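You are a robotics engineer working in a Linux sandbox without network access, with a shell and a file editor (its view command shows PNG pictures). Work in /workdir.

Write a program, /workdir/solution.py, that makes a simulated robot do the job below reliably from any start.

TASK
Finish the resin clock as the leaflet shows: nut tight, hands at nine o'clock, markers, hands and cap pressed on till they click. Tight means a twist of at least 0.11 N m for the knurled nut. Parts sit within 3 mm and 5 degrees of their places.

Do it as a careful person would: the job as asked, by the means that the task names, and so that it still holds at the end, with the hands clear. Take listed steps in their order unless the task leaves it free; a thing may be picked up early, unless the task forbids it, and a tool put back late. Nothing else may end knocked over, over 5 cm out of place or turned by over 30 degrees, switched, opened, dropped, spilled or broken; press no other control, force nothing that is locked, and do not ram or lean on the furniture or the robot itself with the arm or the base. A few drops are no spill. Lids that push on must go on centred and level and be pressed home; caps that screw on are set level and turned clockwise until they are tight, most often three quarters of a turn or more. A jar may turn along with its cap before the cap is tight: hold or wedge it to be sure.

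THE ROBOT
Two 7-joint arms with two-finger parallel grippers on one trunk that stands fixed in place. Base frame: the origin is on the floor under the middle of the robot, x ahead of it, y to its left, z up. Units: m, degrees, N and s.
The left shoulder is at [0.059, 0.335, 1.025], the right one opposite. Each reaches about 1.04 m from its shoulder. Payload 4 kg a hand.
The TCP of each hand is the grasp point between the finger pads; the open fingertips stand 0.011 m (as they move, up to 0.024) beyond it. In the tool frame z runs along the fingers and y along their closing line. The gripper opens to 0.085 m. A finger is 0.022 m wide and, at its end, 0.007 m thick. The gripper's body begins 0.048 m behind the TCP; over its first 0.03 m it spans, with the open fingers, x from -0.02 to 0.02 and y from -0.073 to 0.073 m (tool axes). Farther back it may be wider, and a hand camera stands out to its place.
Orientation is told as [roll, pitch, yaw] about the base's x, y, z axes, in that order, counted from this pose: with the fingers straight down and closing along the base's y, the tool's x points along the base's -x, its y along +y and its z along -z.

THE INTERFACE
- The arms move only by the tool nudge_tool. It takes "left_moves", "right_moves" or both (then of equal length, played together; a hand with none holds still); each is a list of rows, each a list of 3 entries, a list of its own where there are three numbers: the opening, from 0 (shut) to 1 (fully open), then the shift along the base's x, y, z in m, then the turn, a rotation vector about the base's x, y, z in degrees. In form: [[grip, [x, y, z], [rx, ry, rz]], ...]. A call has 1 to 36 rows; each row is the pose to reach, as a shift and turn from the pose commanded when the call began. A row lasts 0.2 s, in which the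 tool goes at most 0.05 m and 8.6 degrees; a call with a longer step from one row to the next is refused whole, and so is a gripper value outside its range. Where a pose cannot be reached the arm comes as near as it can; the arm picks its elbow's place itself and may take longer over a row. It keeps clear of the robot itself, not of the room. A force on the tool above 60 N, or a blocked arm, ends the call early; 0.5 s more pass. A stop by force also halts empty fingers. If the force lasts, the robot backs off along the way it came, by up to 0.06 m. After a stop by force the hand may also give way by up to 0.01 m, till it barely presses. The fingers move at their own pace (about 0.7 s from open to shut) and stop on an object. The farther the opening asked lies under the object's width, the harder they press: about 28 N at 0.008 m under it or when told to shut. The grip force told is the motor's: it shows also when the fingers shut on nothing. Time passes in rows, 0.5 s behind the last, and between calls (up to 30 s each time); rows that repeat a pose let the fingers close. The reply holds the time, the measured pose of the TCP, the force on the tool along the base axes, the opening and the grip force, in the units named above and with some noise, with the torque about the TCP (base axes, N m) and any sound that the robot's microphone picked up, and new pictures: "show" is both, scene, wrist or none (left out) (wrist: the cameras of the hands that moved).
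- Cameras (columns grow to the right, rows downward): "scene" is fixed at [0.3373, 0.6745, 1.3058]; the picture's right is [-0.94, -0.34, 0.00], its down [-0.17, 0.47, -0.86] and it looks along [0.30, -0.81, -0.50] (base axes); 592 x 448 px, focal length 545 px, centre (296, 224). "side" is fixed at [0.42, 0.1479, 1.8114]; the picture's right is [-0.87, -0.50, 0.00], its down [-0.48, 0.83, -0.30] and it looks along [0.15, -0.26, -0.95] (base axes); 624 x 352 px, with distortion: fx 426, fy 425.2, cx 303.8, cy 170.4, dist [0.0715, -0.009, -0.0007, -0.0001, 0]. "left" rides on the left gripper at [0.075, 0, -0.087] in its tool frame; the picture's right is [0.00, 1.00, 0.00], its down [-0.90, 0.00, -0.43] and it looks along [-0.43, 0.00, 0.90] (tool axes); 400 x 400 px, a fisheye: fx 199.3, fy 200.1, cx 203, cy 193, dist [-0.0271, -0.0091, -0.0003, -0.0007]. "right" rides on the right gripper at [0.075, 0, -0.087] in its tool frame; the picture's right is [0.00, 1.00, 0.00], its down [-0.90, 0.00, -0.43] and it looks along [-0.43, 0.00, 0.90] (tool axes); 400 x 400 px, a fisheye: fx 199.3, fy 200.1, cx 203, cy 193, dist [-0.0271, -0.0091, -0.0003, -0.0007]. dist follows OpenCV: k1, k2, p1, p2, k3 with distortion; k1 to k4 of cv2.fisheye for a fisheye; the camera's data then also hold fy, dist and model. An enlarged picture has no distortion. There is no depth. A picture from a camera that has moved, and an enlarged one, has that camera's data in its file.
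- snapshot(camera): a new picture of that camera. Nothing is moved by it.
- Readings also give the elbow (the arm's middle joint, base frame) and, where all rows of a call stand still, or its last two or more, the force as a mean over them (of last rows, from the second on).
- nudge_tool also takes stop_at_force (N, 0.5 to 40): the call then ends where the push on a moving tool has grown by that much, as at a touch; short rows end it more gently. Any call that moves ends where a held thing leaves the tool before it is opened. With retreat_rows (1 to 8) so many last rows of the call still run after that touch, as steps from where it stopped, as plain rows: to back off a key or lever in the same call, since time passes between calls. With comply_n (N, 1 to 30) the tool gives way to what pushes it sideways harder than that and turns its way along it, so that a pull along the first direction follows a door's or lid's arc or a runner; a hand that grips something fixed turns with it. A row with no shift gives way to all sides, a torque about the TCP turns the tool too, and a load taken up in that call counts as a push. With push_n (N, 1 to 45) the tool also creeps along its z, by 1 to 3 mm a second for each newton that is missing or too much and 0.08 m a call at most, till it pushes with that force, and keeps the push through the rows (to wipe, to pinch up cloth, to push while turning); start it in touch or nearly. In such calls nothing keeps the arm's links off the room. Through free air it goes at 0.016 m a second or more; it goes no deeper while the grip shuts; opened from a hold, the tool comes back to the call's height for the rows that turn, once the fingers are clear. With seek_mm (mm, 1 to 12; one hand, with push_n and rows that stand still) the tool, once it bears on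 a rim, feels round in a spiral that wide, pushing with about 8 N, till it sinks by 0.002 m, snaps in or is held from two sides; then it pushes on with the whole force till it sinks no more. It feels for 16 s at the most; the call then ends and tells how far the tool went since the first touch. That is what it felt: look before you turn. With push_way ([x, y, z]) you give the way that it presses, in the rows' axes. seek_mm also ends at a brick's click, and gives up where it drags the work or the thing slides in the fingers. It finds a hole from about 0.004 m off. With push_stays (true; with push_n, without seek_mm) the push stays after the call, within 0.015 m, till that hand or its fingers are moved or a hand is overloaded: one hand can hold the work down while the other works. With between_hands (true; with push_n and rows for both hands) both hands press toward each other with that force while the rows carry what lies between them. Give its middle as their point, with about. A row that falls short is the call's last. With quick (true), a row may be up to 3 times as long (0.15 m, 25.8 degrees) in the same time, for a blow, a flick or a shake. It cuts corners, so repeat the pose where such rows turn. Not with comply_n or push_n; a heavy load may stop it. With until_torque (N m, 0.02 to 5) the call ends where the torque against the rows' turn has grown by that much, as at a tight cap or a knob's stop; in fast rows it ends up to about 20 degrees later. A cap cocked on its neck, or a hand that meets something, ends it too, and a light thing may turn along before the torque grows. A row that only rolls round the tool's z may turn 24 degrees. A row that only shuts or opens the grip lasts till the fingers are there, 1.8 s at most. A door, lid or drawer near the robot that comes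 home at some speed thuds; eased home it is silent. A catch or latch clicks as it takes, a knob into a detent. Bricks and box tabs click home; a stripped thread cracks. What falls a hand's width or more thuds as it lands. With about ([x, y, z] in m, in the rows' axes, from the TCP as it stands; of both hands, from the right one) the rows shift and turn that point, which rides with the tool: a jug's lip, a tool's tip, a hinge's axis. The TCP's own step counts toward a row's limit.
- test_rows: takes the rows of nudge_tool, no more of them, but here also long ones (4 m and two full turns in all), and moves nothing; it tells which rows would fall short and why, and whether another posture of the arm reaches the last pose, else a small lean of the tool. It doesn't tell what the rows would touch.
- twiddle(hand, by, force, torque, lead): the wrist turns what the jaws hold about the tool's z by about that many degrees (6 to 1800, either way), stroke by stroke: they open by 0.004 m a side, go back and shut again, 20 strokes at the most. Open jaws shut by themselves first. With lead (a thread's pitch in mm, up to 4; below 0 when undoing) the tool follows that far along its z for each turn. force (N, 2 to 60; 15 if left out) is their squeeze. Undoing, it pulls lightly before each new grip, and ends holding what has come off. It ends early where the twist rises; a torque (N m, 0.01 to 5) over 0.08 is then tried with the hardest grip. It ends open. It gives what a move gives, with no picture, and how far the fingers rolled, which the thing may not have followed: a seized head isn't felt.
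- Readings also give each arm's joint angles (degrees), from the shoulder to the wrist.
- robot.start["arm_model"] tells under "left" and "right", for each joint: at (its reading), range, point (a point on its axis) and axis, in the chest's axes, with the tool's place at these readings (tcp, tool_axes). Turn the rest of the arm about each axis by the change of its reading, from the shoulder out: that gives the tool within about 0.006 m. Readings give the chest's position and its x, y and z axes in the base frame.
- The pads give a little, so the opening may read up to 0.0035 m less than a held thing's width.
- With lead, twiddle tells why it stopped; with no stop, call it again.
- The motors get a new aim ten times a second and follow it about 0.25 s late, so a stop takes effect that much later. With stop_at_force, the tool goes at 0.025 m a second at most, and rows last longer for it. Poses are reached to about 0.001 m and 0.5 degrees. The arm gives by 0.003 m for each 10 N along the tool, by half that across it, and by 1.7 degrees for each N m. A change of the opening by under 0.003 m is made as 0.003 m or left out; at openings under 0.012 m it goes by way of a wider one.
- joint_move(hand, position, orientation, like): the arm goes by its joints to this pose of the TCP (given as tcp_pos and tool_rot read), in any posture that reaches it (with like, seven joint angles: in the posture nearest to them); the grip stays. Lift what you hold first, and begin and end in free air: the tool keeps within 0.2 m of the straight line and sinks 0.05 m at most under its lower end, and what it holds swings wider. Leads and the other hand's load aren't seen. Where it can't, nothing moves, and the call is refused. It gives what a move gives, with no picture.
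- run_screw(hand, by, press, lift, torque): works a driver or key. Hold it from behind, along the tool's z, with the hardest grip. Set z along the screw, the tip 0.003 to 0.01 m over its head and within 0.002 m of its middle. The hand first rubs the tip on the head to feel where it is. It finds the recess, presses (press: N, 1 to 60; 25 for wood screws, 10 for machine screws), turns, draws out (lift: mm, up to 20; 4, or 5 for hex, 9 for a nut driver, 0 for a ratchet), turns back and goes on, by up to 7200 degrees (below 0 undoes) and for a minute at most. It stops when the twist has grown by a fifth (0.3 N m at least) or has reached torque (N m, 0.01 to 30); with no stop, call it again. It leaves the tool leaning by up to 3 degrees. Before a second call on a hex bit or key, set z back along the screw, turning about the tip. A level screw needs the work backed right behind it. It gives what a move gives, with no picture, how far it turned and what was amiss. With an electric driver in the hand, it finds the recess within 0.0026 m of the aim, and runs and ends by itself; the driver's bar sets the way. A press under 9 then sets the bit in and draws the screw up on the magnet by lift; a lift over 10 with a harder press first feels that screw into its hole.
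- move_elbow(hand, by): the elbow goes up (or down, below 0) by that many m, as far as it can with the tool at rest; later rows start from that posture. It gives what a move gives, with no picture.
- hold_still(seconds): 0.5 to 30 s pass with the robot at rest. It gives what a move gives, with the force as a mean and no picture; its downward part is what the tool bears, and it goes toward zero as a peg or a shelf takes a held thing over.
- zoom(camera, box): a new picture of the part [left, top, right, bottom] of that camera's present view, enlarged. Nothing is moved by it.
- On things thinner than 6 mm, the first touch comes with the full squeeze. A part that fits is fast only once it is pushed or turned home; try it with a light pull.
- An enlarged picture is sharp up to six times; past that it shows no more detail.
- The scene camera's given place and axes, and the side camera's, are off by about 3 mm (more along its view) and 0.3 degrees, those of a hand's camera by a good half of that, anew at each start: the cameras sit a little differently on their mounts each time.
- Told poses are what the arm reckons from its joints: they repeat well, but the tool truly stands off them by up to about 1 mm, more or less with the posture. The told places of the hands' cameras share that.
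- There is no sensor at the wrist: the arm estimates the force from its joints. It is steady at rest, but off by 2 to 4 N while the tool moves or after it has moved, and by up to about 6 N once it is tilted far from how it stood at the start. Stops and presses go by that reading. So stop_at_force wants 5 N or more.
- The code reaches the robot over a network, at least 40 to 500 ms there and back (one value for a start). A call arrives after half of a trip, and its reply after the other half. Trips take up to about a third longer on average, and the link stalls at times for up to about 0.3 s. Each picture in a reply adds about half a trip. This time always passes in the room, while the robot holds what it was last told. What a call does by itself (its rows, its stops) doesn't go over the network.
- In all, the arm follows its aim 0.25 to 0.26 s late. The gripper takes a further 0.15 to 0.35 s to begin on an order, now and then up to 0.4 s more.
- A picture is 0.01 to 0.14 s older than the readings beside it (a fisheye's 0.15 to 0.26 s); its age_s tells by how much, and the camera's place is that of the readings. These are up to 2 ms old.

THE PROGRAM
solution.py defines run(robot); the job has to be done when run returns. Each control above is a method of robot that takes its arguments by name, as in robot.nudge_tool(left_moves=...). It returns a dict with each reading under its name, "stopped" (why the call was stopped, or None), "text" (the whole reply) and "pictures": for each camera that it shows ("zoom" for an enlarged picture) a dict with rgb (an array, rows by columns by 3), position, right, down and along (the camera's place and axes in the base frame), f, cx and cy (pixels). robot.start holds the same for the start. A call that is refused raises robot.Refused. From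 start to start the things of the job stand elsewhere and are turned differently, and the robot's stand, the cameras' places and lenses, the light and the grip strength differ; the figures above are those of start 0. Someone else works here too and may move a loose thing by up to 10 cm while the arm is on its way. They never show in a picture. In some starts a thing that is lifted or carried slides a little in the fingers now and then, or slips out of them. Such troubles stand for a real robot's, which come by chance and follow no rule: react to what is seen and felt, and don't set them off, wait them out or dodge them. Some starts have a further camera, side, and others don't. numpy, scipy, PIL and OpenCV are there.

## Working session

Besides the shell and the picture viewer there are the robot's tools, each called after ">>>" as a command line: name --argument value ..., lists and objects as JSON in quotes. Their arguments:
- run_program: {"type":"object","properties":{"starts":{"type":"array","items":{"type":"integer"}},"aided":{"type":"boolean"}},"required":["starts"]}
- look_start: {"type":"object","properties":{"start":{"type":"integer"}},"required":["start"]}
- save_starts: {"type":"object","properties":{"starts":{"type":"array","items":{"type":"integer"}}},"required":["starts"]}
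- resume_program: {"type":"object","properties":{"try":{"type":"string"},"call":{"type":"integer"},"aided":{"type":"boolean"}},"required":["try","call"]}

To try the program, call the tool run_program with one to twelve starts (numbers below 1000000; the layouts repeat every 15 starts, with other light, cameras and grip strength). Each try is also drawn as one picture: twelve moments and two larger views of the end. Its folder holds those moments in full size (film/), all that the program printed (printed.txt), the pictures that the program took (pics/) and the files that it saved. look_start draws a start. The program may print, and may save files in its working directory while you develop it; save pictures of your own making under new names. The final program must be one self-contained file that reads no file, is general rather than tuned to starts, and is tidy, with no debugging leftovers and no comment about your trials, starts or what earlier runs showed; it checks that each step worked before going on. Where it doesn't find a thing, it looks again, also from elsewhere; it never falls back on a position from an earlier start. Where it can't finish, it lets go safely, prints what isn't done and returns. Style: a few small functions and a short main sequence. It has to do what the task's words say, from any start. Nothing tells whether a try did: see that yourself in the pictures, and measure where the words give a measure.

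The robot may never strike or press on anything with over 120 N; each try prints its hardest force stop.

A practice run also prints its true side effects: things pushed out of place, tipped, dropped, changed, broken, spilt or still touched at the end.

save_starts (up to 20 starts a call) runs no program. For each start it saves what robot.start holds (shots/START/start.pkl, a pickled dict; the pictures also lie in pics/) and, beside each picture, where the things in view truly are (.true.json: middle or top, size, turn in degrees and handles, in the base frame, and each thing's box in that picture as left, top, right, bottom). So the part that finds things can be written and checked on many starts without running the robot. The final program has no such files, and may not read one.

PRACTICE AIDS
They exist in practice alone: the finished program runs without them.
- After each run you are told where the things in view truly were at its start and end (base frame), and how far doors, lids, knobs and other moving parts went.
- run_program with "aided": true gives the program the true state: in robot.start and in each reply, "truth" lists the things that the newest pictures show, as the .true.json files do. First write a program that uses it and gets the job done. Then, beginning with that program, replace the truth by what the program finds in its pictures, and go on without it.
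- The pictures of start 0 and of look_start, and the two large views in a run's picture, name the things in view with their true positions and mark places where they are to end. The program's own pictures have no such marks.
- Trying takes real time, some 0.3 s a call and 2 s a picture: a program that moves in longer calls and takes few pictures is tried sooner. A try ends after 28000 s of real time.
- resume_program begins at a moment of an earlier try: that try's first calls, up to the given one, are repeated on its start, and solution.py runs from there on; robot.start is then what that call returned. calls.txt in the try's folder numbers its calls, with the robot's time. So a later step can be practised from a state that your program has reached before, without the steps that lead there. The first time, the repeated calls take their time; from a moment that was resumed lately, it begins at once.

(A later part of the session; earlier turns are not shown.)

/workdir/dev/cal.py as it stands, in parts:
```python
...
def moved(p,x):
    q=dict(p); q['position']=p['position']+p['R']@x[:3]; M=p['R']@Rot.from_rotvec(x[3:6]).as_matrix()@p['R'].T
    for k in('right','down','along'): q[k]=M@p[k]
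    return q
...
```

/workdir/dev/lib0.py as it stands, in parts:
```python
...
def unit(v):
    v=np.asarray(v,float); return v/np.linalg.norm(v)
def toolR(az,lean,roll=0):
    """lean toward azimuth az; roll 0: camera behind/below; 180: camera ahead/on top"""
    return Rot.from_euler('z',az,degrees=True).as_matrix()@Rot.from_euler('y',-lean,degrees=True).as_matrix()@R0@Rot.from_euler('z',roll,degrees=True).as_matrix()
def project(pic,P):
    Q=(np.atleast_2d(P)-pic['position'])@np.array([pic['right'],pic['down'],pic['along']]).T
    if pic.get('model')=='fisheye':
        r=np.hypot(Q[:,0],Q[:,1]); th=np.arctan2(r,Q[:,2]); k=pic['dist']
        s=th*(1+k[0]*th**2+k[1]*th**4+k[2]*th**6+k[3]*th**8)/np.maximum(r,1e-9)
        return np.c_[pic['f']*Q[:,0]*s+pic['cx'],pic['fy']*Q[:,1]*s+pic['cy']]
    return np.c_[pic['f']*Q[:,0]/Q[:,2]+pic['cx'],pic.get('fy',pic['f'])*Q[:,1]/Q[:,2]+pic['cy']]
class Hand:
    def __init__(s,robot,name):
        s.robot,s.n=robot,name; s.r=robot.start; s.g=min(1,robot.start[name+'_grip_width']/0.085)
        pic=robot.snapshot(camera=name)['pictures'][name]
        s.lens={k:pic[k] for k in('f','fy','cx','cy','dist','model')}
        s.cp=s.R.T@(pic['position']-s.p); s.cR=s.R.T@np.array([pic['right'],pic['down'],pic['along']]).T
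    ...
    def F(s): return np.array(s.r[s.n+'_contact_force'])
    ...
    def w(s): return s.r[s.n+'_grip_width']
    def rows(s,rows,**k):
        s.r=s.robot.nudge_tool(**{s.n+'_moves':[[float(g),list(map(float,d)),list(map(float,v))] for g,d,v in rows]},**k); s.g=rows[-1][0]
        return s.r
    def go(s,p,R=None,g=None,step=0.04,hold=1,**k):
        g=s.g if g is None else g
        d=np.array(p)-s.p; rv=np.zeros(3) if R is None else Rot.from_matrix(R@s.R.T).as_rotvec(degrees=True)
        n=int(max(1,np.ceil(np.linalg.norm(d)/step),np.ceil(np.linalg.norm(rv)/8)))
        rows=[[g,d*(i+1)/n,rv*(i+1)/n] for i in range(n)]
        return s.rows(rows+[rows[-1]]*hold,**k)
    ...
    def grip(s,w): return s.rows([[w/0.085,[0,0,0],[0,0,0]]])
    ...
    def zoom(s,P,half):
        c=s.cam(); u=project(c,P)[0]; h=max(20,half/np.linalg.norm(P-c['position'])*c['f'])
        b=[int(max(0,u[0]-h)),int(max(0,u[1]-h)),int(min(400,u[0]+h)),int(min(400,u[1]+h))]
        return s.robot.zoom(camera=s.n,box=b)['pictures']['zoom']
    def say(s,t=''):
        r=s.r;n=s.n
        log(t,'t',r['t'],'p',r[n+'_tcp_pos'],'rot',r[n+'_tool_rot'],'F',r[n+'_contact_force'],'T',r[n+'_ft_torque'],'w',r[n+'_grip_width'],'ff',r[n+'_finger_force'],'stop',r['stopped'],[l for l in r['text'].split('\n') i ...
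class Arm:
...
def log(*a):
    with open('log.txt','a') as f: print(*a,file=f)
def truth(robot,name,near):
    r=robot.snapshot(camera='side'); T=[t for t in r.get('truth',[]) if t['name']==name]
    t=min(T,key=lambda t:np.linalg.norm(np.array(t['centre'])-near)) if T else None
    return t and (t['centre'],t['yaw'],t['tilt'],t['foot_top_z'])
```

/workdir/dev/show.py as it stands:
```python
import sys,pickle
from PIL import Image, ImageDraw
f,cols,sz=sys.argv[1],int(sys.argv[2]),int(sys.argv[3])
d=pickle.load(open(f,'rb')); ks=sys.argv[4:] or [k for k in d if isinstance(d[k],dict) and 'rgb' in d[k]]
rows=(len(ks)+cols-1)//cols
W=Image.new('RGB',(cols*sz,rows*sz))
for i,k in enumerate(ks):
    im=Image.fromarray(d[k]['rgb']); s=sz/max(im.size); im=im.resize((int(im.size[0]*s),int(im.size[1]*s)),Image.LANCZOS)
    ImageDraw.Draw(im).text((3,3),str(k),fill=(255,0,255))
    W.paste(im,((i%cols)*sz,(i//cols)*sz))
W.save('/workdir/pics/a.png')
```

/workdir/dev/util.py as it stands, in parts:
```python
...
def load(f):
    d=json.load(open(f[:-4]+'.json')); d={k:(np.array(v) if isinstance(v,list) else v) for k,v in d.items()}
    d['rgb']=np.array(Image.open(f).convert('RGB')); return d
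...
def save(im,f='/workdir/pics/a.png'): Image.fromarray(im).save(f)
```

```bash
cd /workdir; d=$(ls -d runs/*|tail -1); cat $d/log.txt; python3 dev/show.py $d/out.pkl 5 320
```

```text
board0 before t 17.2 p [0.5798, -0.2403, 0.7832] rot [-0.2, 0.0, -179.6] F [-0.6, 1.1, -0.8] T [-0.16, -0.1, 0.13] w 0.0 ff 22.6 stop None []
board0 t 19.4 p [0.5803, -0.2393, 0.7758] rot [-0.2, -0.1, -179.6] F [-1.0, -0.1, 1.3] T [-0.01, -0.05, 0.02] w 0.0 ff 22.8 stop stopped in row 6 (right hand): the force on the tool changed by as much as was asked; the commanded pose now lies on the row's line, as far along as the tool got ["stopped in row 6 (right hand): the force on the tool changed by as much as was asked; the commanded pose now lies on the row's line, as far along as the tool got"]
board20 before t 26.5 p [0.5801, -0.2396, 0.7829] rot [0.1, 0.2, 180.0] F [-0.8, -0.5, -0.6] T [0.01, -0.13, 0.1] w 0.0199 ff 0.1 stop None []
board20 t 28.7 p [0.5797, -0.2396, 0.776] rot [0.1, 0.1, 180.0] F [-0.7, 0.6, 1.7] T [-0.23, -0.05, 0.08] w 0.0199 ff 0.1 stop stopped in row 6 (right hand): the force on the tool changed by as much as was asked; the commanded pose now lies on the row's line, as far along as the tool got ["stopped in row 6 (right hand): the force on the tool changed by as much as was asked; the commanded pose now lies on the row's line, as far along as the tool got"]
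board20 l20 before t 35.4 p [0.5704, -0.2402, 0.7846] rot [-0.4, 19.8, 179.7] F [0.2, -0.1, -0.8] T [0.1, 0.08, 0.2] w 0.0199 ff 0.1 stop None []
board20 l20 t 37.6 p [0.5701, -0.2395, 0.7784] rot [-0.4, 19.8, 179.7] F [-1.0, 0.8, 0.5] T [0.06, -0.19, 0.26] w 0.0199 ff 0.1 stop stopped in row 6 (right hand): the force on the tool changed by as much as was asked; the commanded pose now lies on the row's line, as far along as the tool got ["stopped in row 6 (right hand): the force on the tool changed by as much as was asked; the commanded pose now lies on the row's line, as far along as the tool got"]
board20 l45 before t 45.0 p [0.5656, -0.24, 0.784] rot [0.0, 45.2, 179.7] F [0.9, -0.7, 0.2] T [0.25, -0.11, 0.5] w 0.0199 ff 0.2 stop None []
board20 l45 t 47.4 p [0.5655, -0.2399, 0.7763] rot [0.0, 45.2, 179.7] F [0.6, -0.1, 1.3] T [0.05, 0.02, 0.23] w 0.0199 ff 0.1 stop stopped in row 7 (right hand): the force on the tool changed by as much as was asked; the commanded pose now lies on the row's line, as far along as the tool got ["stopped in row 7 (right hand): the force on the tool changed by as much as was asked; the commanded pose now lies on the row's line, as far along as the tool got"]
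dial before t 57.3 p [0.6607, -0.1507, 0.8056] rot [-0.3, -0.2, 179.9] F [-0.6, 0.4, -1.6] T [0.01, -0.09, 0.0] w 0.0199 ff 0.1 stop None []
dial t 59.3 p [0.6597, -0.1499, 0.7979] rot [-0.3, -0.1, 180.0] F [-0.5, -0.1, -0.3] T [0.13, -0.14, 0.07] w 0.0199 ff 0.1 stop stopped in row 6 (right hand): the force on the tool changed by as much as was asked; the commanded pose now lies on the row's line, as far along as the tool got ["stopped in row 6 (right hand): the force on the tool changed by as much as was asked; the commanded pose now lies on the row's line, as far along as the tool got"]
at t 68.2 p [0.6027, -0.3205, 0.7866] rot [-0.1, 0.0, -180.0] F [0.3, 1.2, 1.4] T [-0.05, -0.06, 0.17] w 0.0339 ff 0.0 stop None []
gripped t 69.8 p [0.6032, -0.3208, 0.7855] rot [-0.1, 0.0, -180.0] F [0.7, -0.6, 0.8] T [0.14, 0.11, 0.14] w 0.0196 ff 23.9 stop None []
lift t 71.9 p [0.6031, -0.3211, 0.8332] rot [-0.1, 0.1, 180.0] F [0.5, 1.1, -3.3] T [-0.21, 0.1, 0.04] w 0.0196 ff 23.7 stop None []
over t 77.3 p [0.6219, -0.1302, 0.8142] rot [0.2, -0.1, -180.0] F [-0.9, 0.5, 0.0] T [-0.21, -0.11, 0.05] w 0.0196 ff 24.0 stop None []
([0.621, -0.131, 0.791], 97.0, 2, [0.78, 0.801])
down0 t 80.1 p [0.6221, -0.1302, 0.8125] rot [0.2, -0.1, -180.0] F [-0.5, -0.2, -0.4] T [-0.01, 0.01, 0.05] w 0.0196 ff 23.4 stop None []
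down1 t 81.6 p [0.6222, -0.1301, 0.8115] rot [0.2, -0.1, -180.0] F [-1.3, -0.4, -1.0] T [-0.01, -0.12, 0.02] w 0.0196 ff 23.6 stop None []
down2 t 83.2 p [0.6222, -0.1302, 0.8104] rot [0.2, -0.1, -180.0] F [0.4, -0.7, -0.9] T [0.05, 0.06, 0.05] w 0.0196 ff 23.9 stop None []
down3 t 84.7 p [0.6222, -0.1303, 0.8091] rot [0.2, -0.1, -180.0] F [-1.2, 1.0, -1.1] T [-0.25, -0.17, 0.08] w 0.0196 ff 24.0 stop None []
down4 t 86.2 p [0.6222, -0.1303, 0.8082] rot [0.2, -0.1, -180.0] F [0.1, 0.2, 0.7] T [-0.08, 0.05, 0.06] w 0.0196 ff 24.4 stop None []
down5 t 87.8 p [0.6224, -0.1301, 0.8079] rot [0.1, 0.0, -179.9] F [-0.4, 0.8, -0.1] T [-0.11, -0.2, 0.08] w 0.0196 ff 23.7 stop None []
down6 t 89.4 p [0.6225, -0.1298, 0.8072] rot [0.0, 0.0, -179.9] F [-0.1, 0.9, 0.2] T [0.08, -0.08, 0.19] w 0.0196 ff 23.2 stop None []
down7 t 91.0 p [0.6225, -0.1298, 0.8065] rot [0.1, 0.0, -179.9] F [-0.3, 0.2, 1.4] T [0.05, -0.08, 0.19] w 0.0196 ff 24.0 stop None []
down8 t 92.5 p [0.6224, -0.1299, 0.8059] rot [0.1, 0.0, -179.9] F [-0.5, -0.2, 2.7] T [0.01, -0.04, 0.17] w 0.0196 ff 23.5 stop None []
down9 t 94.1 p [0.6224, -0.1299, 0.8057] rot [0.1, 0.0, -179.9] F [-0.8, -0.3, 3.4] T [0.01, -0.03, 0.16] w 0.0196 ff 24.0 stop None []
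down10 t 95.6 p [0.6224, -0.1299, 0.8055] rot [0.1, 0.0, -179.9] F [-1.2, -0.5, 4.8] T [0.0, -0.01, 0.16] w 0.0196 ff 24.1 stop None []
down11 t 97.2 p [0.6226, -0.1299, 0.8053] rot [0.1, 0.0, -179.9] F [-1.9, -0.8, 6.3] T [0.0, 0.0, 0.16] w 0.0196 ff 23.6 stop None []
down12 t 98.7 p [0.6226, -0.1299, 0.805] rot [0.1, 0.0, -179.9] F [-2.5, -1.0, 7.8] T [-0.02, 0.03, 0.17] w 0.0196 ff 23.7 stop None []
down13 t 100.2 p [0.6226, -0.1299, 0.805] rot [0.1, 0.0, -179.9] F [-2.4, -1.0, 7.8] T [-0.02, 0.03, 0.16] w 0.0196 ff 23.7 stop None []
down14 t 101.8 p [0.6227, -0.1297, 0.8042] rot [0.1, 0.0, -179.9] F [-4.1, -1.8, 9.6] T [0.07, -0.09, 0.18] w 0.0196 ff 23.6 stop None []
down15 t 103.4 p [0.6227, -0.1297, 0.804] rot [0.1, 0.0, -179.9] F [-4.5, -1.9, 10.6] T [0.07, -0.09, 0.17] w 0.0196 ff 23.9 stop None []
down16 t 104.9 p [0.6228, -0.1297, 0.8036] rot [0.1, 0.0, -179.9] F [-4.5, -2.2, 12.0] T [0.05, 0.01, 0.18] w 0.0196 ff 23.5 stop None []
down17 t 106.5 p [0.6227, -0.1297, 0.8033] rot [0.0, 0.2, -179.9] F [-3.7, -1.8, 13.5] T [0.03, 0.02, 0.18] w 0.0196 ff 24.1 stop None []
down18 t 108.0 p [0.6229, -0.1297, 0.8029] rot [0.0, 0.2, -179.9] F [-4.1, -1.6, 14.0] T [-0.01, -0.03, 0.15] w 0.0196 ff 23.3 stop None []
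down19 t 109.5 p [0.623, -0.1298, 0.7994] rot [0.0, 0.2, -179.9] F [-2.3, 1.4, 9.7] T [-0.3, -0.11, 0.19] w 0.0196 ff 24.3 stop None ['heard: snap']
([0.622, -0.13, 0.776], 98.0, 3, [0.766, 0.787])
([0.622, -0.13, 0.776], 98.0, 3, [0.766, 0.787])
```

View /workdir/pics/a.png

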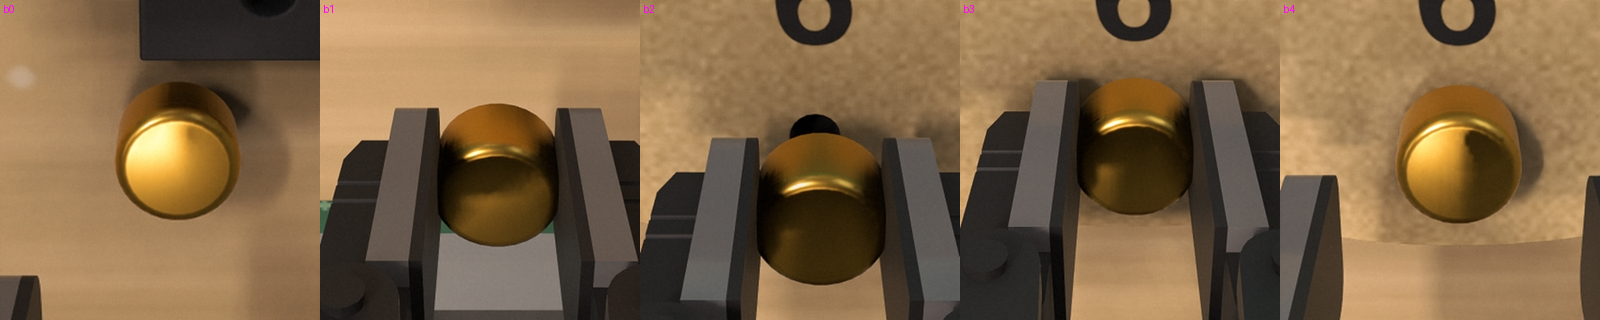

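```bash
cd /workdir; sed -i "s/,'stop',r\['stopped'\],\[l for/,[l[:60] for/" dev/lib0.py; cat > dev/e.py <<'E'
def run(robot):
    L,R=Hand(robot,'left'),Hand(robot,'right')
    out={}
    R.go([0.45,-0.42,1.05],toolR(0,0))
    def one(tag,c,az,a,H,azp,depth,sB):
        t=truth(robot,'white marker',c);log(t);c=np.array(t[0]);c[2]=0.759
        u=np.array([np.cos(np.radians(az)),np.sin(np.radians(az)),0]);U=c+0.0015*u
        Rt=toolR(az,a,0); A=U+u*(sB-0.022*np.cos(np.radians(a)))-[0,0,0.006]; p=A-Rt@[0.011,0,0.024]
        L.go(p+[0,0,0.05],Rt,g=0.024/0.085);L.go(p+[0,0,0.015],Rt);L.go(p,Rt,step=0.005);L.go(p,Rt);L.say('at');out[tag+'0']=L.zoom(c,0.02)
        L.grip(0.005);L.say('gripped'); tip=L.R.T@(U+0.008*u-L.p)
        out[tag+'1']=L.zoom(c,0.02)
        L.go(p+[0,0,0.1],Rt,step=0.02);log(truth(robot,'white marker',c+[0,0,0.1]))
        L.go([0.6,0.1,0.88],toolR(azp,20,-90));Rp=toolR(azp,90-a,180)
        L.go([0.62,0.05,0.88],Rp);L.go(H+[0,0,0.02]-Rp@tip,Rp);L.go(H+[0,0,0.004]-Rp@tip,Rp,step=0.005);L.go(H+[0,0,0.003]-Rp@tip,Rp);L.say('over');log(truth(robot,'white marker',H),L.p+L.R@tip)
        out[tag+'2']=L.zoom(H,0.02)
        for i in range(14):
            L.rows([[L.g,[0,0,-0.001],[0,0,0]]]*3);L.say('down%d %s'%(i,((L.p+L.R@tip-H)*1000).round(1)))
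            if (L.p+L.R@tip-H)[2]<-depth or L.F[2]>20:break
        log(truth(robot,'white marker',H))
        L.grip(0.024);log('released',truth(robot,'white marker',H));L.go(L.p+[0,0,0.03]);out[tag+'3']=L.zoom(H,0.02);log(truth(robot,'white marker',H))
        L.grip(0.0); B=np.array([-0.011,0,0.024])
        L.go(H+[0,0,0.022]-Rp@B,Rp);L.go(H+[0,0,0.021]-Rp@B,Rp)
        for i in range(12):
            L.rows([[L.g,[0,0,-0.002],[0,0,0]]]*3);L.say('press%d %s'%(i,((L.p+L.R@B-H)*1000).round(1)))
            if L.F[2]>25:break
        L.go(L.p+[0,0,0.04]);log(truth(robot,'white marker',H))
        L.go([0.6,0.1,0.88],toolR(azp,20,-90));L.go([0.56,0.1,0.88],toolR(0,20,0))
    hole=lambda h:np.array([0.73+0.108*np.cos(-h*np.pi/6),-0.13+0.108*np.sin(-h*np.pi/6),0.774])
    one('a',[0.557,0.07,0.759],-6,35,hole(8),-30,0.003,0.004)
    pickle.dump(out,open('out.pkl','wb'))
E
cat dev/lib0.py dev/e.py > solution.py
```

```text
(no output)
```

>>> run_program --starts '[0]' --aided true

```text
start 0: the program ran to its end; ended at 78 s after 52 calls; force stops 0; side effects: none; picture: runs/007_start0/film.png
truly, at the start (base frame, m): centre disc middle [0.785, 0.08, 0.762], turned -90.0 degrees; brass washer middle [0.785, 0.15, 0.761], turned -90.0 degrees; brass marker middle [0.626, -0.579, 0.75], turned 168.0 degrees; brass marker middle [0.599, -0.509, 0.762], turned -171.0 degrees; brass marker middle [0.527, -0.411, 0.75], turned 78.0 degrees; brass marker middle [0.603, -0.321, 0.762], turned 97.0 degrees; white marker middle [0.695, 0.075, 0.765], turned -90.0 degrees; white marker middle [0.695, 0.125, 0.765], turned -90.0 degrees; white marker middle [0.741, 0.158, 0.759], turned 72.0 degrees; white marker middle [0.664, 0.213, 0.759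], turned 54.0 degrees; white marker middle [0.557, 0.07, 0.759], turned 84.0 degrees; white marker middle [0.555, 0.103, 0.759], turned -16.0 degrees; white marker middle [0.606, 0.18, 0.759], turned 42.0 degrees; white marker middle [0.59, 0.243, 0.759], turned 70.0 degrees; knurled nut middle [0.769, 0.28, 0.75], turned -3.0 degrees; hour hand middle [0.705, -0.374, 0.763], turned 90.0 degrees
truly, at the end (base frame, m): centre disc middle [0.785, 0.08, 0.762], turned -90.0 degrees; brass washer middle [0.785, 0.15, 0.761], turned -90.0 degrees; brass marker middle [0.626, -0.579, 0.75], turned 168.0 degrees; brass marker middle [0.599, -0.509, 0.762], turned -171.0 degrees; brass marker middle [0.527, -0.411, 0.75], turned 78.0 degrees; brass marker middle [0.603, -0.321, 0.762], turned 97.0 degrees; white marker middle [0.695, 0.075, 0.765], turned -90.0 degrees; white marker middle [0.695, 0.125, 0.765], turned -90.0 degrees; white marker middle [0.741, 0.158, 0.759], turned 72.0 degrees; white marker middle [0.664, 0.213, 0.759], turned 54.0 degrees; white marker middle [0.586, 0.063, 0.759], turned -79.0 degrees; white marker middle [0.555, 0.103, 0.759], turned -16.0 degrees; white marker middle [0.606, 0.18, 0.759], turned 42.0 degrees; white marker middle [0.59, 0.243, 0.759], turned 70.0 degrees; knurled nut middle [0.769, 0.28, 0.75], turned -3.0 degrees; hour hand middle [0.705, -0.374, 0.763], turned 90.0 degrees
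```

```bash
cd /workdir; d=$(ls -d runs/*|tail -1); cat $d/log.txt; python3 dev/show.py $d/out.pkl 5 320
```

```text
([0.557, 0.07, 0.759], 84.0, 92, [0.75, 0.767])
at t 11.6 p [0.5403, 0.072, 0.7797] rot [-0.3, -34.7, -6.1] F [0.2, 2.4, -2.4] T [-0.51, -0.38, -0.41] w 0.0245 ff 0.0 []
gripped t 13.9 p [0.5402, 0.072, 0.7796] rot [-0.3, -34.7, -5.6] F [-0.3, -0.1, -2.3] T [-0.06, -0.36, -0.23] w 0.0049 ff 0.0 []
([0.586, 0.063, 0.759], -79.0, 92, [0.75, 0.768])
over t 28.8 p [0.6586, -0.0269, 0.8043] rot [0.4, 55.0, 150.0] F [0.4, 0.8, -0.5] T [-0.14, 0.12, -0.31] w 0.0049 ff 0.0 []
([0.695, 0.075, 0.765], -90.0, 0, [0.756, 0.775]) [ 0.67633539 -0.03710867  0.77777619]
down0 [ 0.1 -0.3  2.7] t 31.6 p [0.6584, -0.0266, 0.8032] rot [0.4, 55.0, 150.0] F [1.0, 0.3, -0.6] T [-0.16, 0.11, -0.21] w 0.0049 ff 0.0 []
down1 [ 0.3 -0.2  1.6] t 33.1 p [0.6586, -0.0265, 0.8021] rot [0.4, 55.0, 150.0] F [1.3, -0.4, -0.2] T [-0.08, 0.06, -0.13] w 0.0049 ff 0.1 []
down2 [ 0.5 -0.3  0.6] t 34.6 p [0.6588, -0.0266, 0.8011] rot [0.4, 55.0, 150.0] F [0.8, -0.7, -1.2] T [-0.1, -0.05, 0.03] w 0.0049 ff 0.0 []
down3 [ 0.2 -0.3 -0.1] t 36.2 p [0.6585, -0.0266, 0.8004] rot [0.4, 55.0, 150.0] F [-0.6, 0.5, -0.8] T [-0.17, -0.11, 0.0] w 0.0049 ff 0.1 []
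down4 [ 0.4 -0.4 -1.4] t 37.8 p [0.6587, -0.0267, 0.7991] rot [0.4, 55.0, 150.0] F [1.2, -0.1, -0.2] T [-0.14, 0.18, -0.01] w 0.0049 ff 0.1 []
down5 [ 0.2 -0.5 -2.4] t 39.4 p [0.6584, -0.0268, 0.7981] rot [0.4, 55.0, 150.1] F [2.2, 0.0, -0.1] T [-0.19, 0.26, -0.11] w 0.0049 ff 0.0 []
down6 [ 0.3 -0.5 -3.3] t 40.9 p [0.6585, -0.0268, 0.7972] rot [0.4, 55.0, 150.1] F [1.0, -0.9, -0.3] T [-0.09, 0.17, -0.01] w 0.0049 ff 0.1 []
([0.695, 0.075, 0.765], -90.0, 0, [0.756, 0.775])
released ([0.695, 0.075, 0.765], -90.0, 0, [0.756, 0.775])
([0.695, 0.075, 0.765], -90.0, 0, [0.756, 0.775])
press0 [ 0.4 -0.1 18.8] t 52.2 p [0.6648, -0.0298, 0.8156] rot [-0.1, 55.1, 149.7] F [0.8, 2.5, -1.0] T [-0.26, -0.06, -0.7] w 0.0 ff 22.1 []
press1 [ 0.3 -0.2 17. ] t 53.8 p [0.6647, -0.0299, 0.8138] rot [-0.1, 55.1, 149.7] F [0.0, 1.3, -1.5] T [-0.15, -0.14, -0.23] w 0.0 ff 22.1 []
press2 [ 0.5  0.  14.7] t 55.2 p [0.6649, -0.0297, 0.8115] rot [-0.1, 55.1, 149.7] F [-0.7, 0.8, -1.2] T [-0.19, -0.19, -0.03] w 0.0 ff 22.0 []
press3 [ 0.3 -0.1 13. ] t 56.7 p [0.6647, -0.0298, 0.8098] rot [-0.1, 55.1, 149.7] F [1.3, 3.1, -2.1] T [-0.39, 0.02, -0.42] w 0.0 ff 22.0 []
press4 [ 0.6 -0.2 10.9] t 58.3 p [0.665, -0.0299, 0.8077] rot [-0.1, 55.1, 149.7] F [-0.2, 0.5, 0.1] T [-0.11, 0.11, -0.2] w 0.0 ff 22.3 []
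press5 [0.7 0.2 9.2] t 59.8 p [0.6651, -0.0295, 0.806] rot [-0.1, 55.1, 149.7] F [-0.2, 0.2, -0.1] T [-0.09, 0.09, -0.12] w 0.0 ff 22.6 []
press6 [ 0.5 -0.3  7.1] t 61.4 p [0.6649, -0.03, 0.8039] rot [-0.1, 55.1, 149.7] F [0.5, 0.9, -0.7] T [-0.15, 0.04, -0.42] w 0.0 ff 22.8 []
press7 [0.4 0.  5. ] t 62.9 p [0.6648, -0.0297, 0.8018] rot [-0.1, 55.1, 149.7] F [0.8, 1.9, -1.6] T [-0.29, -0.01, -0.53] w 0.0 ff 22.1 []
press8 [0.4 0.  3. ] t 64.4 p [0.6648, -0.0297, 0.7998] rot [-0.1, 55.1, 149.7] F [0.9, 0.1, -1.4] T [-0.08, 0.06, -0.23] w 0.0 ff 22.3 []
press9 [0.7 0.  0.9] t 65.9 p [0.6651, -0.0297, 0.7977] rot [-0.1, 55.1, 149.7] F [0.7, -0.2, -0.6] T [-0.03, 0.05, -0.13] w 0.0 ff 22.4 []
press10 [-0.1  0.  -0.1] t 67.5 p [0.6643, -0.0297, 0.7966] rot [-0.1, 55.2, 149.7] F [0.8, 0.4, 1.0] T [-0.04, -0.01, -0.2] w 0.0 ff 22.4 []
press11 [-0.1 -0.  -0.2] t 69.0 p [0.6642, -0.0297, 0.7965] rot [-0.1, 55.4, 149.6] F [-0.7, 1.1, 4.4] T [-0.05, -0.05, -0.19] w 0.0 ff 17.8 []
([0.695, 0.075, 0.765], -90.0, 0, [0.756, 0.775])
```

View /workdir/pics/a.png

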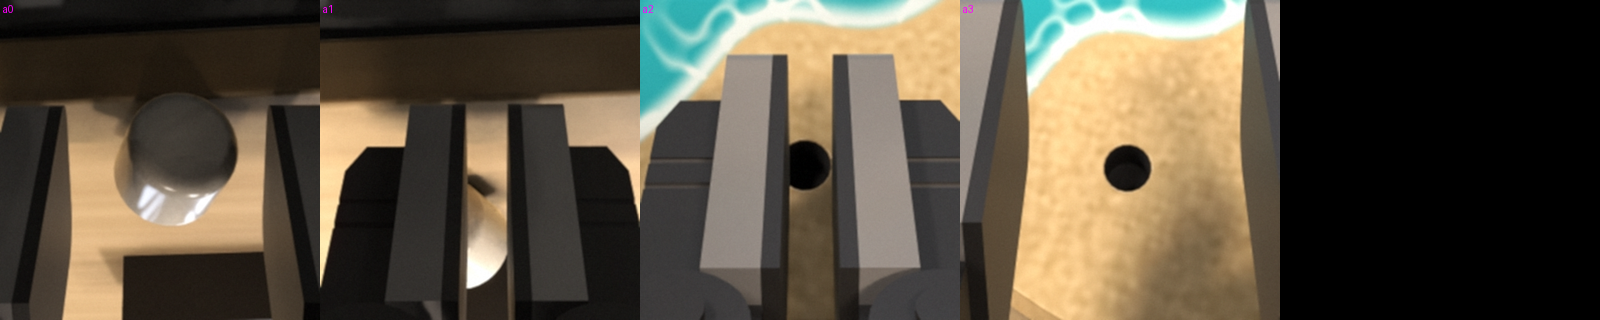

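```bash
cd /workdir
cat > dev/fit0.py <<'E'
MM=1e-3
UP=np.array([0,0,1.])
# cylinders (radius, bottom, top, fillet of top rim), rings (radius, height, facing)
PARTS={'white':([(7,0,11,2),(3,-8,0,0)],[]),'brass':([(10,0,12,2),(4,-8,0,0)],[]),
 'nut':([(10.2,-4,4,0.5)],[(4.5,4,1),(4.5,-4,-1)]),'disc':([(20.5,-2.5,2.5,0.5)],[(4.5,2.5,1)]),'washer':([(12,-1,1,0.3)],[(4.5,1,1)]),
 'cap':([(7,-4,4,2)],[])}
def frame(axis):
    a=unit(axis); e=unit(np.cross(a,[0,1,0] if abs(a[1])<0.9 else [1,0,0])); return e,np.cross(a,e),a
def outline(part,o,axis,eye,step=1.0):
    cyl,rings=PARTS[part] if isinstance(part,str) else part
    a=unit(axis); v=(eye-o)/MM; sc=v@a; rad=v-sc*a; rho=np.linalg.norm(rad); e1=rad/rho; B=np.array([e1,np.cross(a,e1),a]); E=np.array([rho,0,sc])
    X=[];M=[]
    def arc(r,s,f,p0,p1,sign):
        n=max(2,int((p1-p0)*r/step)); ph=p0+(np.arange(n)+0.5)*(p1-p0)/n
        N=np.c_[np.cos(ph),np.sin(ph),0*ph]; P=N*(r-f)+[0,0,s-sign*f]
        m=np.cross(np.c_[-N[:,1],N[:,0],0*ph],E-P); m/=np.linalg.norm(m,axis=1)[:,None]
        m*=np.sign((m*(N+[0,0,sign])).sum(1))[:,None]; X.append(P+f*m);M.append(m)
    for r,s0,s1,f in cyl:
        al=np.arccos(min(1,r/rho))
        for s,ff,sign in((s1,f,1),(s0,0,-1)):
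            if (sc-s)*sign>0: arc(r,s,ff,al,2*np.pi-al,sign)
            elif al>0: arc(r,s,ff,-al,al,sign)
        n=int((s1-f-s0)*rho/np.linalg.norm(E)/step+0.5)
        if al>0 and n:
            for sg in(1,-1):
                m=np.array([np.cos(al),sg*np.sin(al),0]); X.append(r*m+np.outer(s0+(np.arange(n)+0.5)*(s1-f-s0)/n,UP));M.append(np.tile(m,(n,1)))
    for r,s,sign in rings:
        if (sc-s)*sign>0.2*rho: arc(r,s,0,0,2*np.pi,sign)
    X=np.vstack(X);M=np.vstack(M)
    D=E-X;D/=np.linalg.norm(D,axis=1)[:,None]
    Q=(X+0.2*M)[:,None]+D[:,None]*np.arange(-30,30,0.7)[None,:,None]; rr=np.hypot(Q[...,0],Q[...,1]); front=np.arange(-30,30,0.7)>0.3
    hid=np.zeros(len(X),bool)
    for r,s0,s1,f in cyl: hid|=((rr<r-f*0.3)&(Q[...,2]>s0)&(Q[...,2]<s1-f*0.5)&front).any(1)
    return o+X[~hid]@B*MM,M[~hid]@B
def features(pic):
    if 'feat' not in pic:
        l=np.log(cv2.GaussianBlur(pic['rgb'].astype(np.float32),(0,0),1.0)+20)
        pic['feat']=np.dstack([l.mean(2),1.5*(l[...,0]-l[...,2]),1.5*(l[...,1]-(l[...,0]+l[...,2])/2)])
    return pic['feat']
def sample(img,U):
    U=U.astype(np.float32); return cv2.remap(img,U[...,0],U[...,1],cv2.INTER_LINEAR,borderMode=cv2.BORDER_REPLICATE)
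def offsets(pic,X,M,reach):
    ts=np.linspace(-reach,reach,41); U=project(pic,(X[:,None]+M[:,None]*ts[None,:,None]).reshape(-1,3)).reshape(len(X),41,2)
    F=sample(features(pic),U); px=np.linalg.norm(U[:,-1]-U[:,0],axis=1)/40
    G=np.linalg.norm(F[:,2:]-F[:,:-2],axis=2)/(2*px[:,None]); t=ts[1:-1]
    k=(G*np.exp(-(t/reach)**2)).argmax(1); top=G[np.arange(len(X)),k]
    W=np.maximum(G-0.6*top[:,None],0)*(np.abs(t-t[k][:,None])*px[:,None]/(ts[1]-ts[0])<3)
    return (W*t).sum(1)/(W.sum(1)+1e-9),top
def refine(model,pics,o,a,sig,reaches=(2,1.5,1,1,0.7,0.7)):
    o0,a0=o,a; w0=np.zeros(3)
    for reach in reaches:
        J=[];r=[];w=[]
        for p in pics:
            X,M=model(o,a,p['position']); d,s=offsets(p,X,M,reach*MM)
            J.append(np.c_[M,np.cross(X-o,M)]);r.append(d);w.append(s**2/(s**2+0.02**2))
        J=np.vstack(J);r=np.concatenate(r);w=np.concatenate(w)
        x=np.zeros(6);P=(0.3*MM/np.array(sig))**2
        for i in range(4):
            ww=w/(1+((r-J@x)/(0.25*reach*MM))**2)
            x=np.linalg.solve((J.T*ww)@J+np.diag(P),J.T@(ww*r)-P*np.r_[o-o0,w0])
        o=o+x[:3];w0=w0+x[3:];a=Rot.from_rotvec(w0).apply(a0)
    return o,a,float(np.mean(w*np.exp(-((r-J@x)/(0.35*MM))**2)))
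def draw(pic,X):
    im=cv2.resize(pic['rgb'],None,fx=2,fy=2,interpolation=cv2.INTER_CUBIC)
    for u in project(pic,X)*2+0.5: cv2.circle(im,tuple(int(round(k)) for k in u),1,(0,255,0),-1)
    return im
E
python3 - <<'E'
import sys; sys.path.insert(0,'/workdir/dev')
from util import *
from cal import moved
exec(open('/workdir/dev/fit0.py').read())
d=pickle.load(open('/workdir/runs/004_start0/out.pkl','rb'))
xr=np.r_[np.array([-0.2,-1.88,0.39])*MM,np.radians([0.12,0,-0.25])]; xl=np.r_[np.array([0.58,0.49,0.4])*MM,np.radians([0.14,0.01,0.09])]
C=np.array([[0,1,0],[-0.9028,0,-0.43],[-0.43,0,0.9028]]).T
ims=[]
for k,part,o,a,x in(('white','white',[0.5585,0.07,0.759],[-1,0.1,0],xr),('wrack','white',[0.695,0.125,0.764],UP,xr),('brass','brass',[0.603,-0.321,0.760],UP,xr),('disc','disc',[0.785,0.08,0.7625],UP,xr),('washer','washer',[0.785,0.15,0.761],UP,xr),('nut2','nut',[0.769,0.28,0.75],[0,1,0],xl)):
    p=d[k]; p['R']=np.array([p['right'],p['down'],p['along']]).T@C.T; p=moved(p,x)
    m=lambda o,a,e:outline(part,o,a,e)
    o,a,s=refine(m,[p],np.array(o),unit(a),[0.01,0.01,0.0001,0.1,0.1,0.3])
    print(k,o.round(4),a.round(3),np.degrees(np.arctan2(a[1],a[0])).round(1),s)
    X,M=m(o,a,p['position']); im=draw(p,X); c=project(p,X).mean(0).astype(int)*2; c=np.clip(c,280,520); ims.append(im[c[1]-280:c[1]+280,c[0]-280:c[0]+280])
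save(np.vstack([np.hstack(ims[:3]),np.hstack(ims[3:])]))
E
```

```text
white [0.558  0.0709 0.759 ] [-0.954  0.299  0.001] 162.6 0.8132380165120123
wrack [0.6946 0.1267 0.764 ] [-0.058 -0.029  0.998] -153.5 0.8302953429634916
brass [ 0.6029 -0.3197  0.76  ] [-0.011 -0.006  1.   ] -148.8 0.9091453232861478
disc [0.7844 0.0813 0.7625] [-0.023 -0.011  1.   ] -154.3 0.668719430077861
washer [0.7844 0.1515 0.761 ] [-0.032 -0.013  0.999] -158.2 0.7955689833842488
nut2 [0.7687 0.2803 0.75  ] [-0.017  0.996 -0.085] 91.0 0.6683212750372348
```

View /workdir/pics/a.png

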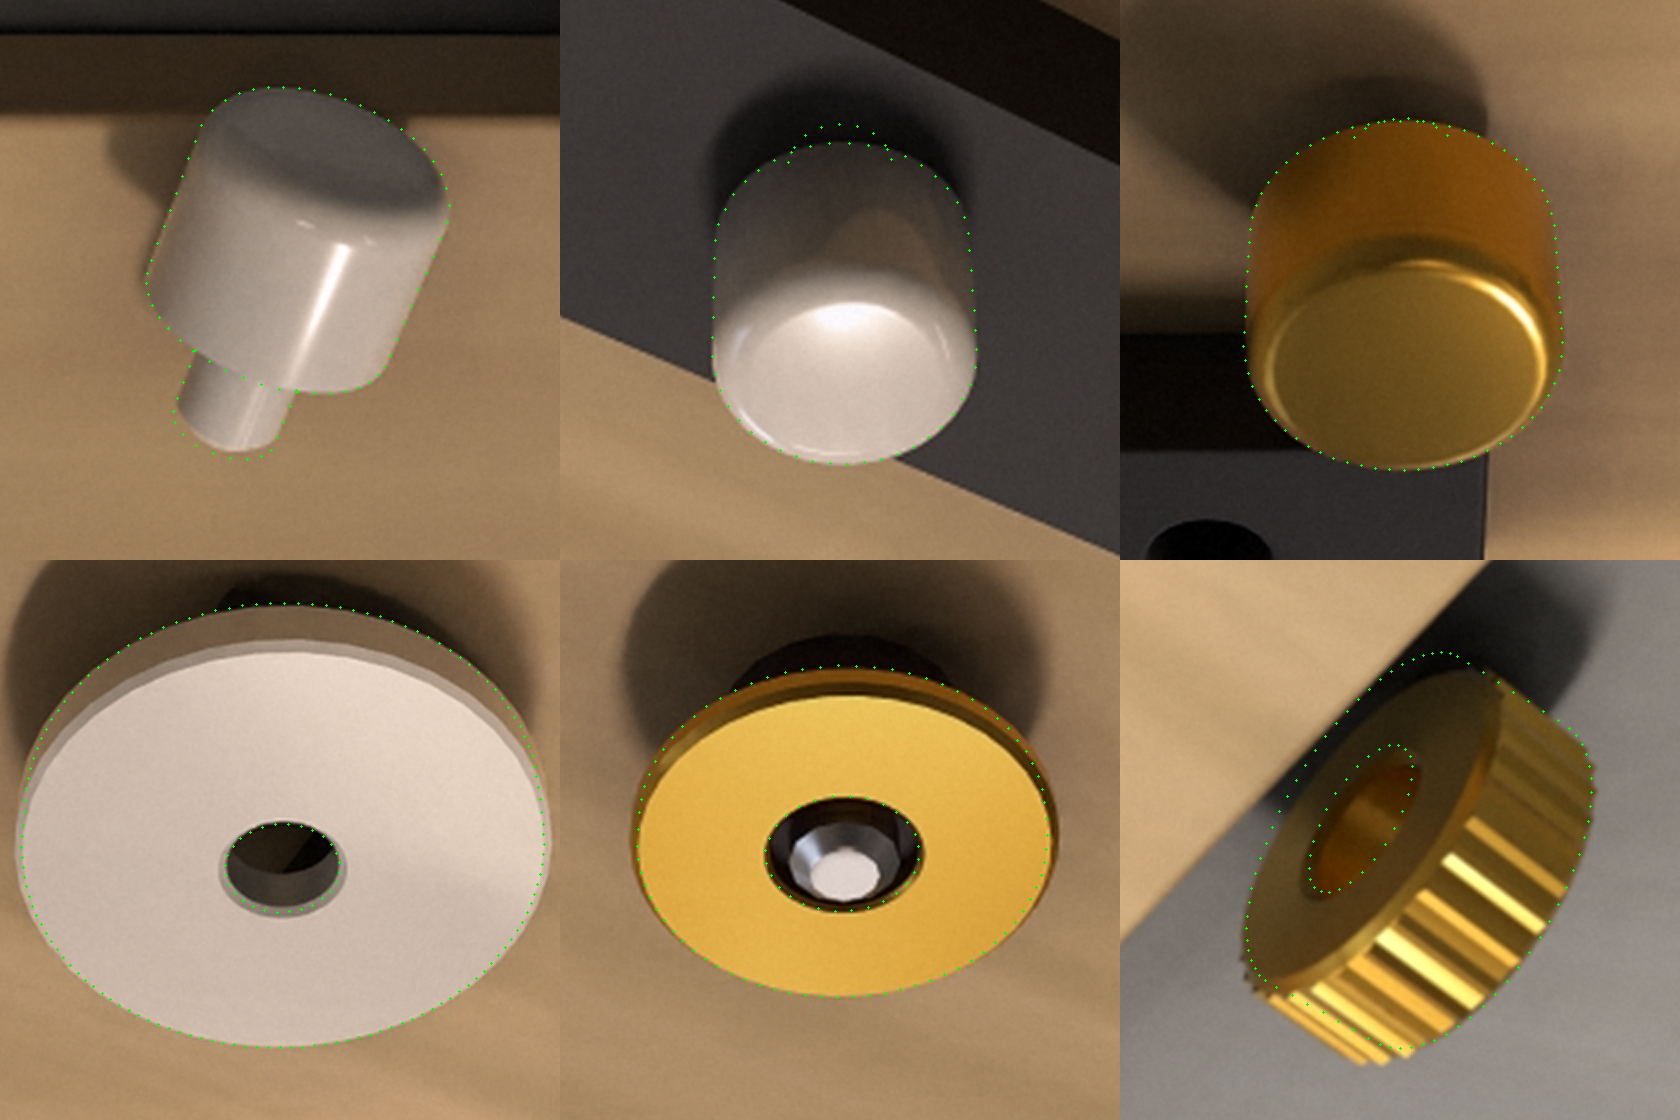

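```bash
cd /workdir; python3 - <<'E'
s=open('dev/lib0.py').read()
s=s.replace("def truth(robot,name,near):\n    r=robot.snapshot(camera='side')","def truth(robot,name,near,cam='side'):\n    r=robot.snapshot(camera=cam)")
s=s.replace("        return s.robot.zoom(camera=s.n,box=b)['pictures']['zoom']","""        pic=s.robot.zoom(camera=s.n,box=b)['pictures']['zoom']; pic['R']=s.R; pic['p']=s.p; pic['w']=s.w
        x=s.fix; pic['position']=pic['position']+s.R@x[:3]; M=s.R@Rot.from_rotvec(x[3:6]).as_matrix()@s.R.T
        for k in('right','down','along'): pic[k]=M@pic[k]
        return pic""").replace("s.robot,s.n=robot,name;","s.robot,s.n=robot,name; s.fix=np.zeros(6);")
open('dev/lib0.py','w').write(s)
s=open('dev/fit0.py').read()
s=s.replace("(3,-8,0,0)","(2.8,-7.7,0,0)").replace("20.5,-2.5","21,-2.5").replace("(12,-1,1","(12.5,-1,1")
open('dev/fit0.py','w').write(s)
E
cat > dev/e.py <<'E'
def axes(z,x):
    z=unit(z);x=unit(x-z*np.dot(x,z));return np.array([x,np.cross(z,x),z]).T
def run(robot):
    L,R=Hand(robot,'left'),Hand(robot,'right')
    R.fix=np.r_[np.array([-0.2,-1.88,0.39])*MM,np.radians([0.12,0,-0.25])]; L.fix=np.r_[np.array([0.58,0.49,0.4])*MM,np.radians([0.14,0.01,0.09])]
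    out={}
    m=lambda o,a,e:outline('white',o,a,e)
    def see(H,k,o,a,sig):
        p=H.zoom(o,0.02);o1,a1,s=refine(m,[p],o,a,sig);log(k,o1.round(4),((o1-o)*1000).round(1),a1.round(3),round(s,2));out[k]=dict(rgb=draw(p,m(o1,a1,p['position'])[0]));return o1,a1
    R.go([0.5,-0.35,0.95],toolR(0,0,90));R.go([0.55,-0.3,0.92],toolR(0,0,180))
    o=np.array([0.558,0.0709,0.759]);a=unit([-0.954,0.299,0])
    Rt=axes(-UP,a);p=o-0.0125*a+[0,0,0.018]
    L.go(p+[0,0,0.04],Rt,g=0.016/0.085);o,a=see(L,'a',o,a,[0.01,0.01,0.0001,0.05,0.05,0.3]);a[2]=0;a=unit(a)
    Rt=axes(-UP,a);p=o-0.0125*a+[0,0,0.018]
    L.go(p+[0,0,0.015],Rt);L.go(p,Rt,step=0.005);L.go(p,Rt);L.say('at')
    L.grip(0.0);L.say('gripped');ot=L.R.T@(o-L.p);at=L.R.T@a
    L.go(p+[0,0,0.06],step=0.01);o,a=see(L,'b',L.p+L.R@ot,L.R@at,[0.002]*3+[0.1]*3);ot=L.R.T@(o-L.p);at=L.R.T@a;log(ot,at,truth(robot,'white marker',o,'left'))
    h=unit([0,-1,1]);RA=axes([0,-1,-1],h);X=np.array([0.62,-0.13,0.83])
    L.go([0.6,0.0,0.87],toolR(0,0,-90));L.say('mid');L.go(X-RA@ot,RA);L.go(X-RA@ot,RA);L.say('present');log(L.r['left_joint angles'])
    RB=axes(-h,np.array([1.,0,0]));o=L.p+L.R@ot;a=L.R@at
    R.go(o+h*0.09,RB,g=0.026/0.085);R.go(o+h*0.055,RB);R.say('near');log(R.r['right_joint angles'])
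    o,a=see(R,'c',o,a,[0.002]*3+[0.03]*3)
    p=o+a*0.025;RB=axes(-a,np.array([1.,0,0]))
    R.go(p+a*0.012,RB,step=0.01);R.go(p,RB,step=0.004);R.go(p,RB);R.say('around');L.r=R.r;L.say('   left')
    see(R,'d',o,a,[0.002]*3+[0.03]*3)
    R.grip(0.005);R.say('taken');L.r=R.r;L.say('   left');ot=R.R.T@(o-R.p);at=R.R.T@a
    L.grip(0.02);L.say('let go');R.r=L.r
    R.go(R.p+a*0.04,step=0.01);o,a=see(R,'e',R.p+R.R@ot,R.R@at,[0.002]*3+[0.05]*3);log(truth(robot,'white marker',o,'right'),R.p+R.R@(ot+at*0.0015),ot,at)
    L.go([0.55,0.25,0.92],toolR(0,0,-90))
    hole=lambda h:np.array([0.73+0.108*np.cos(-h*np.pi/6),-0.13+0.108*np.sin(-h*np.pi/6),0.774])
    H=hole(5);Rp=toolR(0,0,180)
    R.r=L.r;R.go(H+[0,0,0.04]-Rp@ot,Rp);R.go(H+[0,0,0.011]-Rp@ot,Rp,step=0.005);R.go(H+[0,0,0.011]-Rp@ot,Rp);R.say('over');log(truth(robot,'white marker',H,'right'))
    R.go(R.p-[0,0,0.012],stop_at_force=8,step=0.002,hold=0);R.say('touch')
    R.rows([[R.g,[0,0,0],[0,0,0]]]*8,push_n=22);R.say('push');log(truth(robot,'white marker',H,'right'))
    R.grip(0.026);R.go(R.p+[0,0,0.03]);log(truth(robot,'white marker',H,'right'));see(R,'f',H,UP,[0.002]*3+[0.05]*3)
    R.grip(0.0);R.go(H+[0,0,0.039]);R.go(R.p-[0,0,0.012],stop_at_force=8,step=0.002,hold=0);R.say('touch')
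    R.rows([[R.g,[0,0,0],[0,0,0]]]*8,push_n=25);R.say('push');R.go(R.p+[0,0,0.03],g=0.3);log(truth(robot,'white marker',H,'right'))
    pickle.dump(out,open('out.pkl','wb'))
E
cat dev/lib0.py dev/fit0.py dev/e.py > solution.py
```

```text
(no output)
```

>>> run_program --starts '[0]' --aided true

```text
start 0: the program ran to its end; ended at 76 s after 46 calls; force stops 0; side effects: none; picture: runs/008_start0/film.png
truly, at the start (base frame, m): centre disc middle [0.785, 0.08, 0.762], turned -90.0 degrees; brass washer middle [0.785, 0.15, 0.761], turned -90.0 degrees; brass marker middle [0.626, -0.579, 0.75], turned 168.0 degrees; brass marker middle [0.599, -0.509, 0.762], turned -171.0 degrees; brass marker middle [0.527, -0.411, 0.75], turned 78.0 degrees; brass marker middle [0.603, -0.321, 0.762], turned 97.0 degrees; white marker middle [0.695, 0.075, 0.765], turned -90.0 degrees; white marker middle [0.695, 0.125, 0.765], turned -90.0 degrees; white marker middle [0.741, 0.158, 0.759], turned 72.0 degrees; white marker middle [0.664, 0.213, 0.759], turned 54.0 degrees; white marker middle [0.557, 0.07, 0.759], turned 84.0 degrees; white marker middle [0.555, 0.103, 0.759], turned -16.0 degrees; white marker middle [0.606, 0.18, 0.759], turned 42.0 degrees; white marker middle [0.59, 0.243, 0.759], turned 70.0 degrees; knurled nut middle [0.769, 0.28, 0.75], turned -3.0 degrees; hour hand middle [0.705, -0.374, 0.763], turned 90.0 degrees
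truly, at the end (base frame, m): centre disc middle [0.785, 0.08, 0.762], turned -90.0 degrees; brass washer middle [0.785, 0.15, 0.761], turned -90.0 degrees; brass marker middle [0.626, -0.579, 0.75], turned 168.0 degrees; brass marker middle [0.599, -0.509, 0.762], turned -171.0 degrees; brass marker middle [0.527, -0.411, 0.75], turned 78.0 degrees; brass marker middle [0.603, -0.321, 0.762], turned 97.0 degrees; white marker middle [0.695, 0.075, 0.765], turned -90.0 degrees; white marker middle [0.695, 0.125, 0.765], turned -90.0 degrees; white marker middle [0.741, 0.158, 0.759], turned 72.0 degrees; white marker middle [0.664, 0.213, 0.759], turned 54.0 degrees; white marker middle [0.637, -0.184, 0.775], turned 99.0 degrees; white marker middle [0.555, 0.103, 0.759], turned -16.0 degrees; white marker middle [0.607, 0.18, 0.759], turned 42.0 degrees; white marker middle [0.59, 0.243, 0.759], turned 70.0 degrees; knurled nut middle [0.769, 0.28, 0.75], turned -3.0 degrees; hour hand middle [0.705, -0.374, 0.763], turned 90.0 degrees
```

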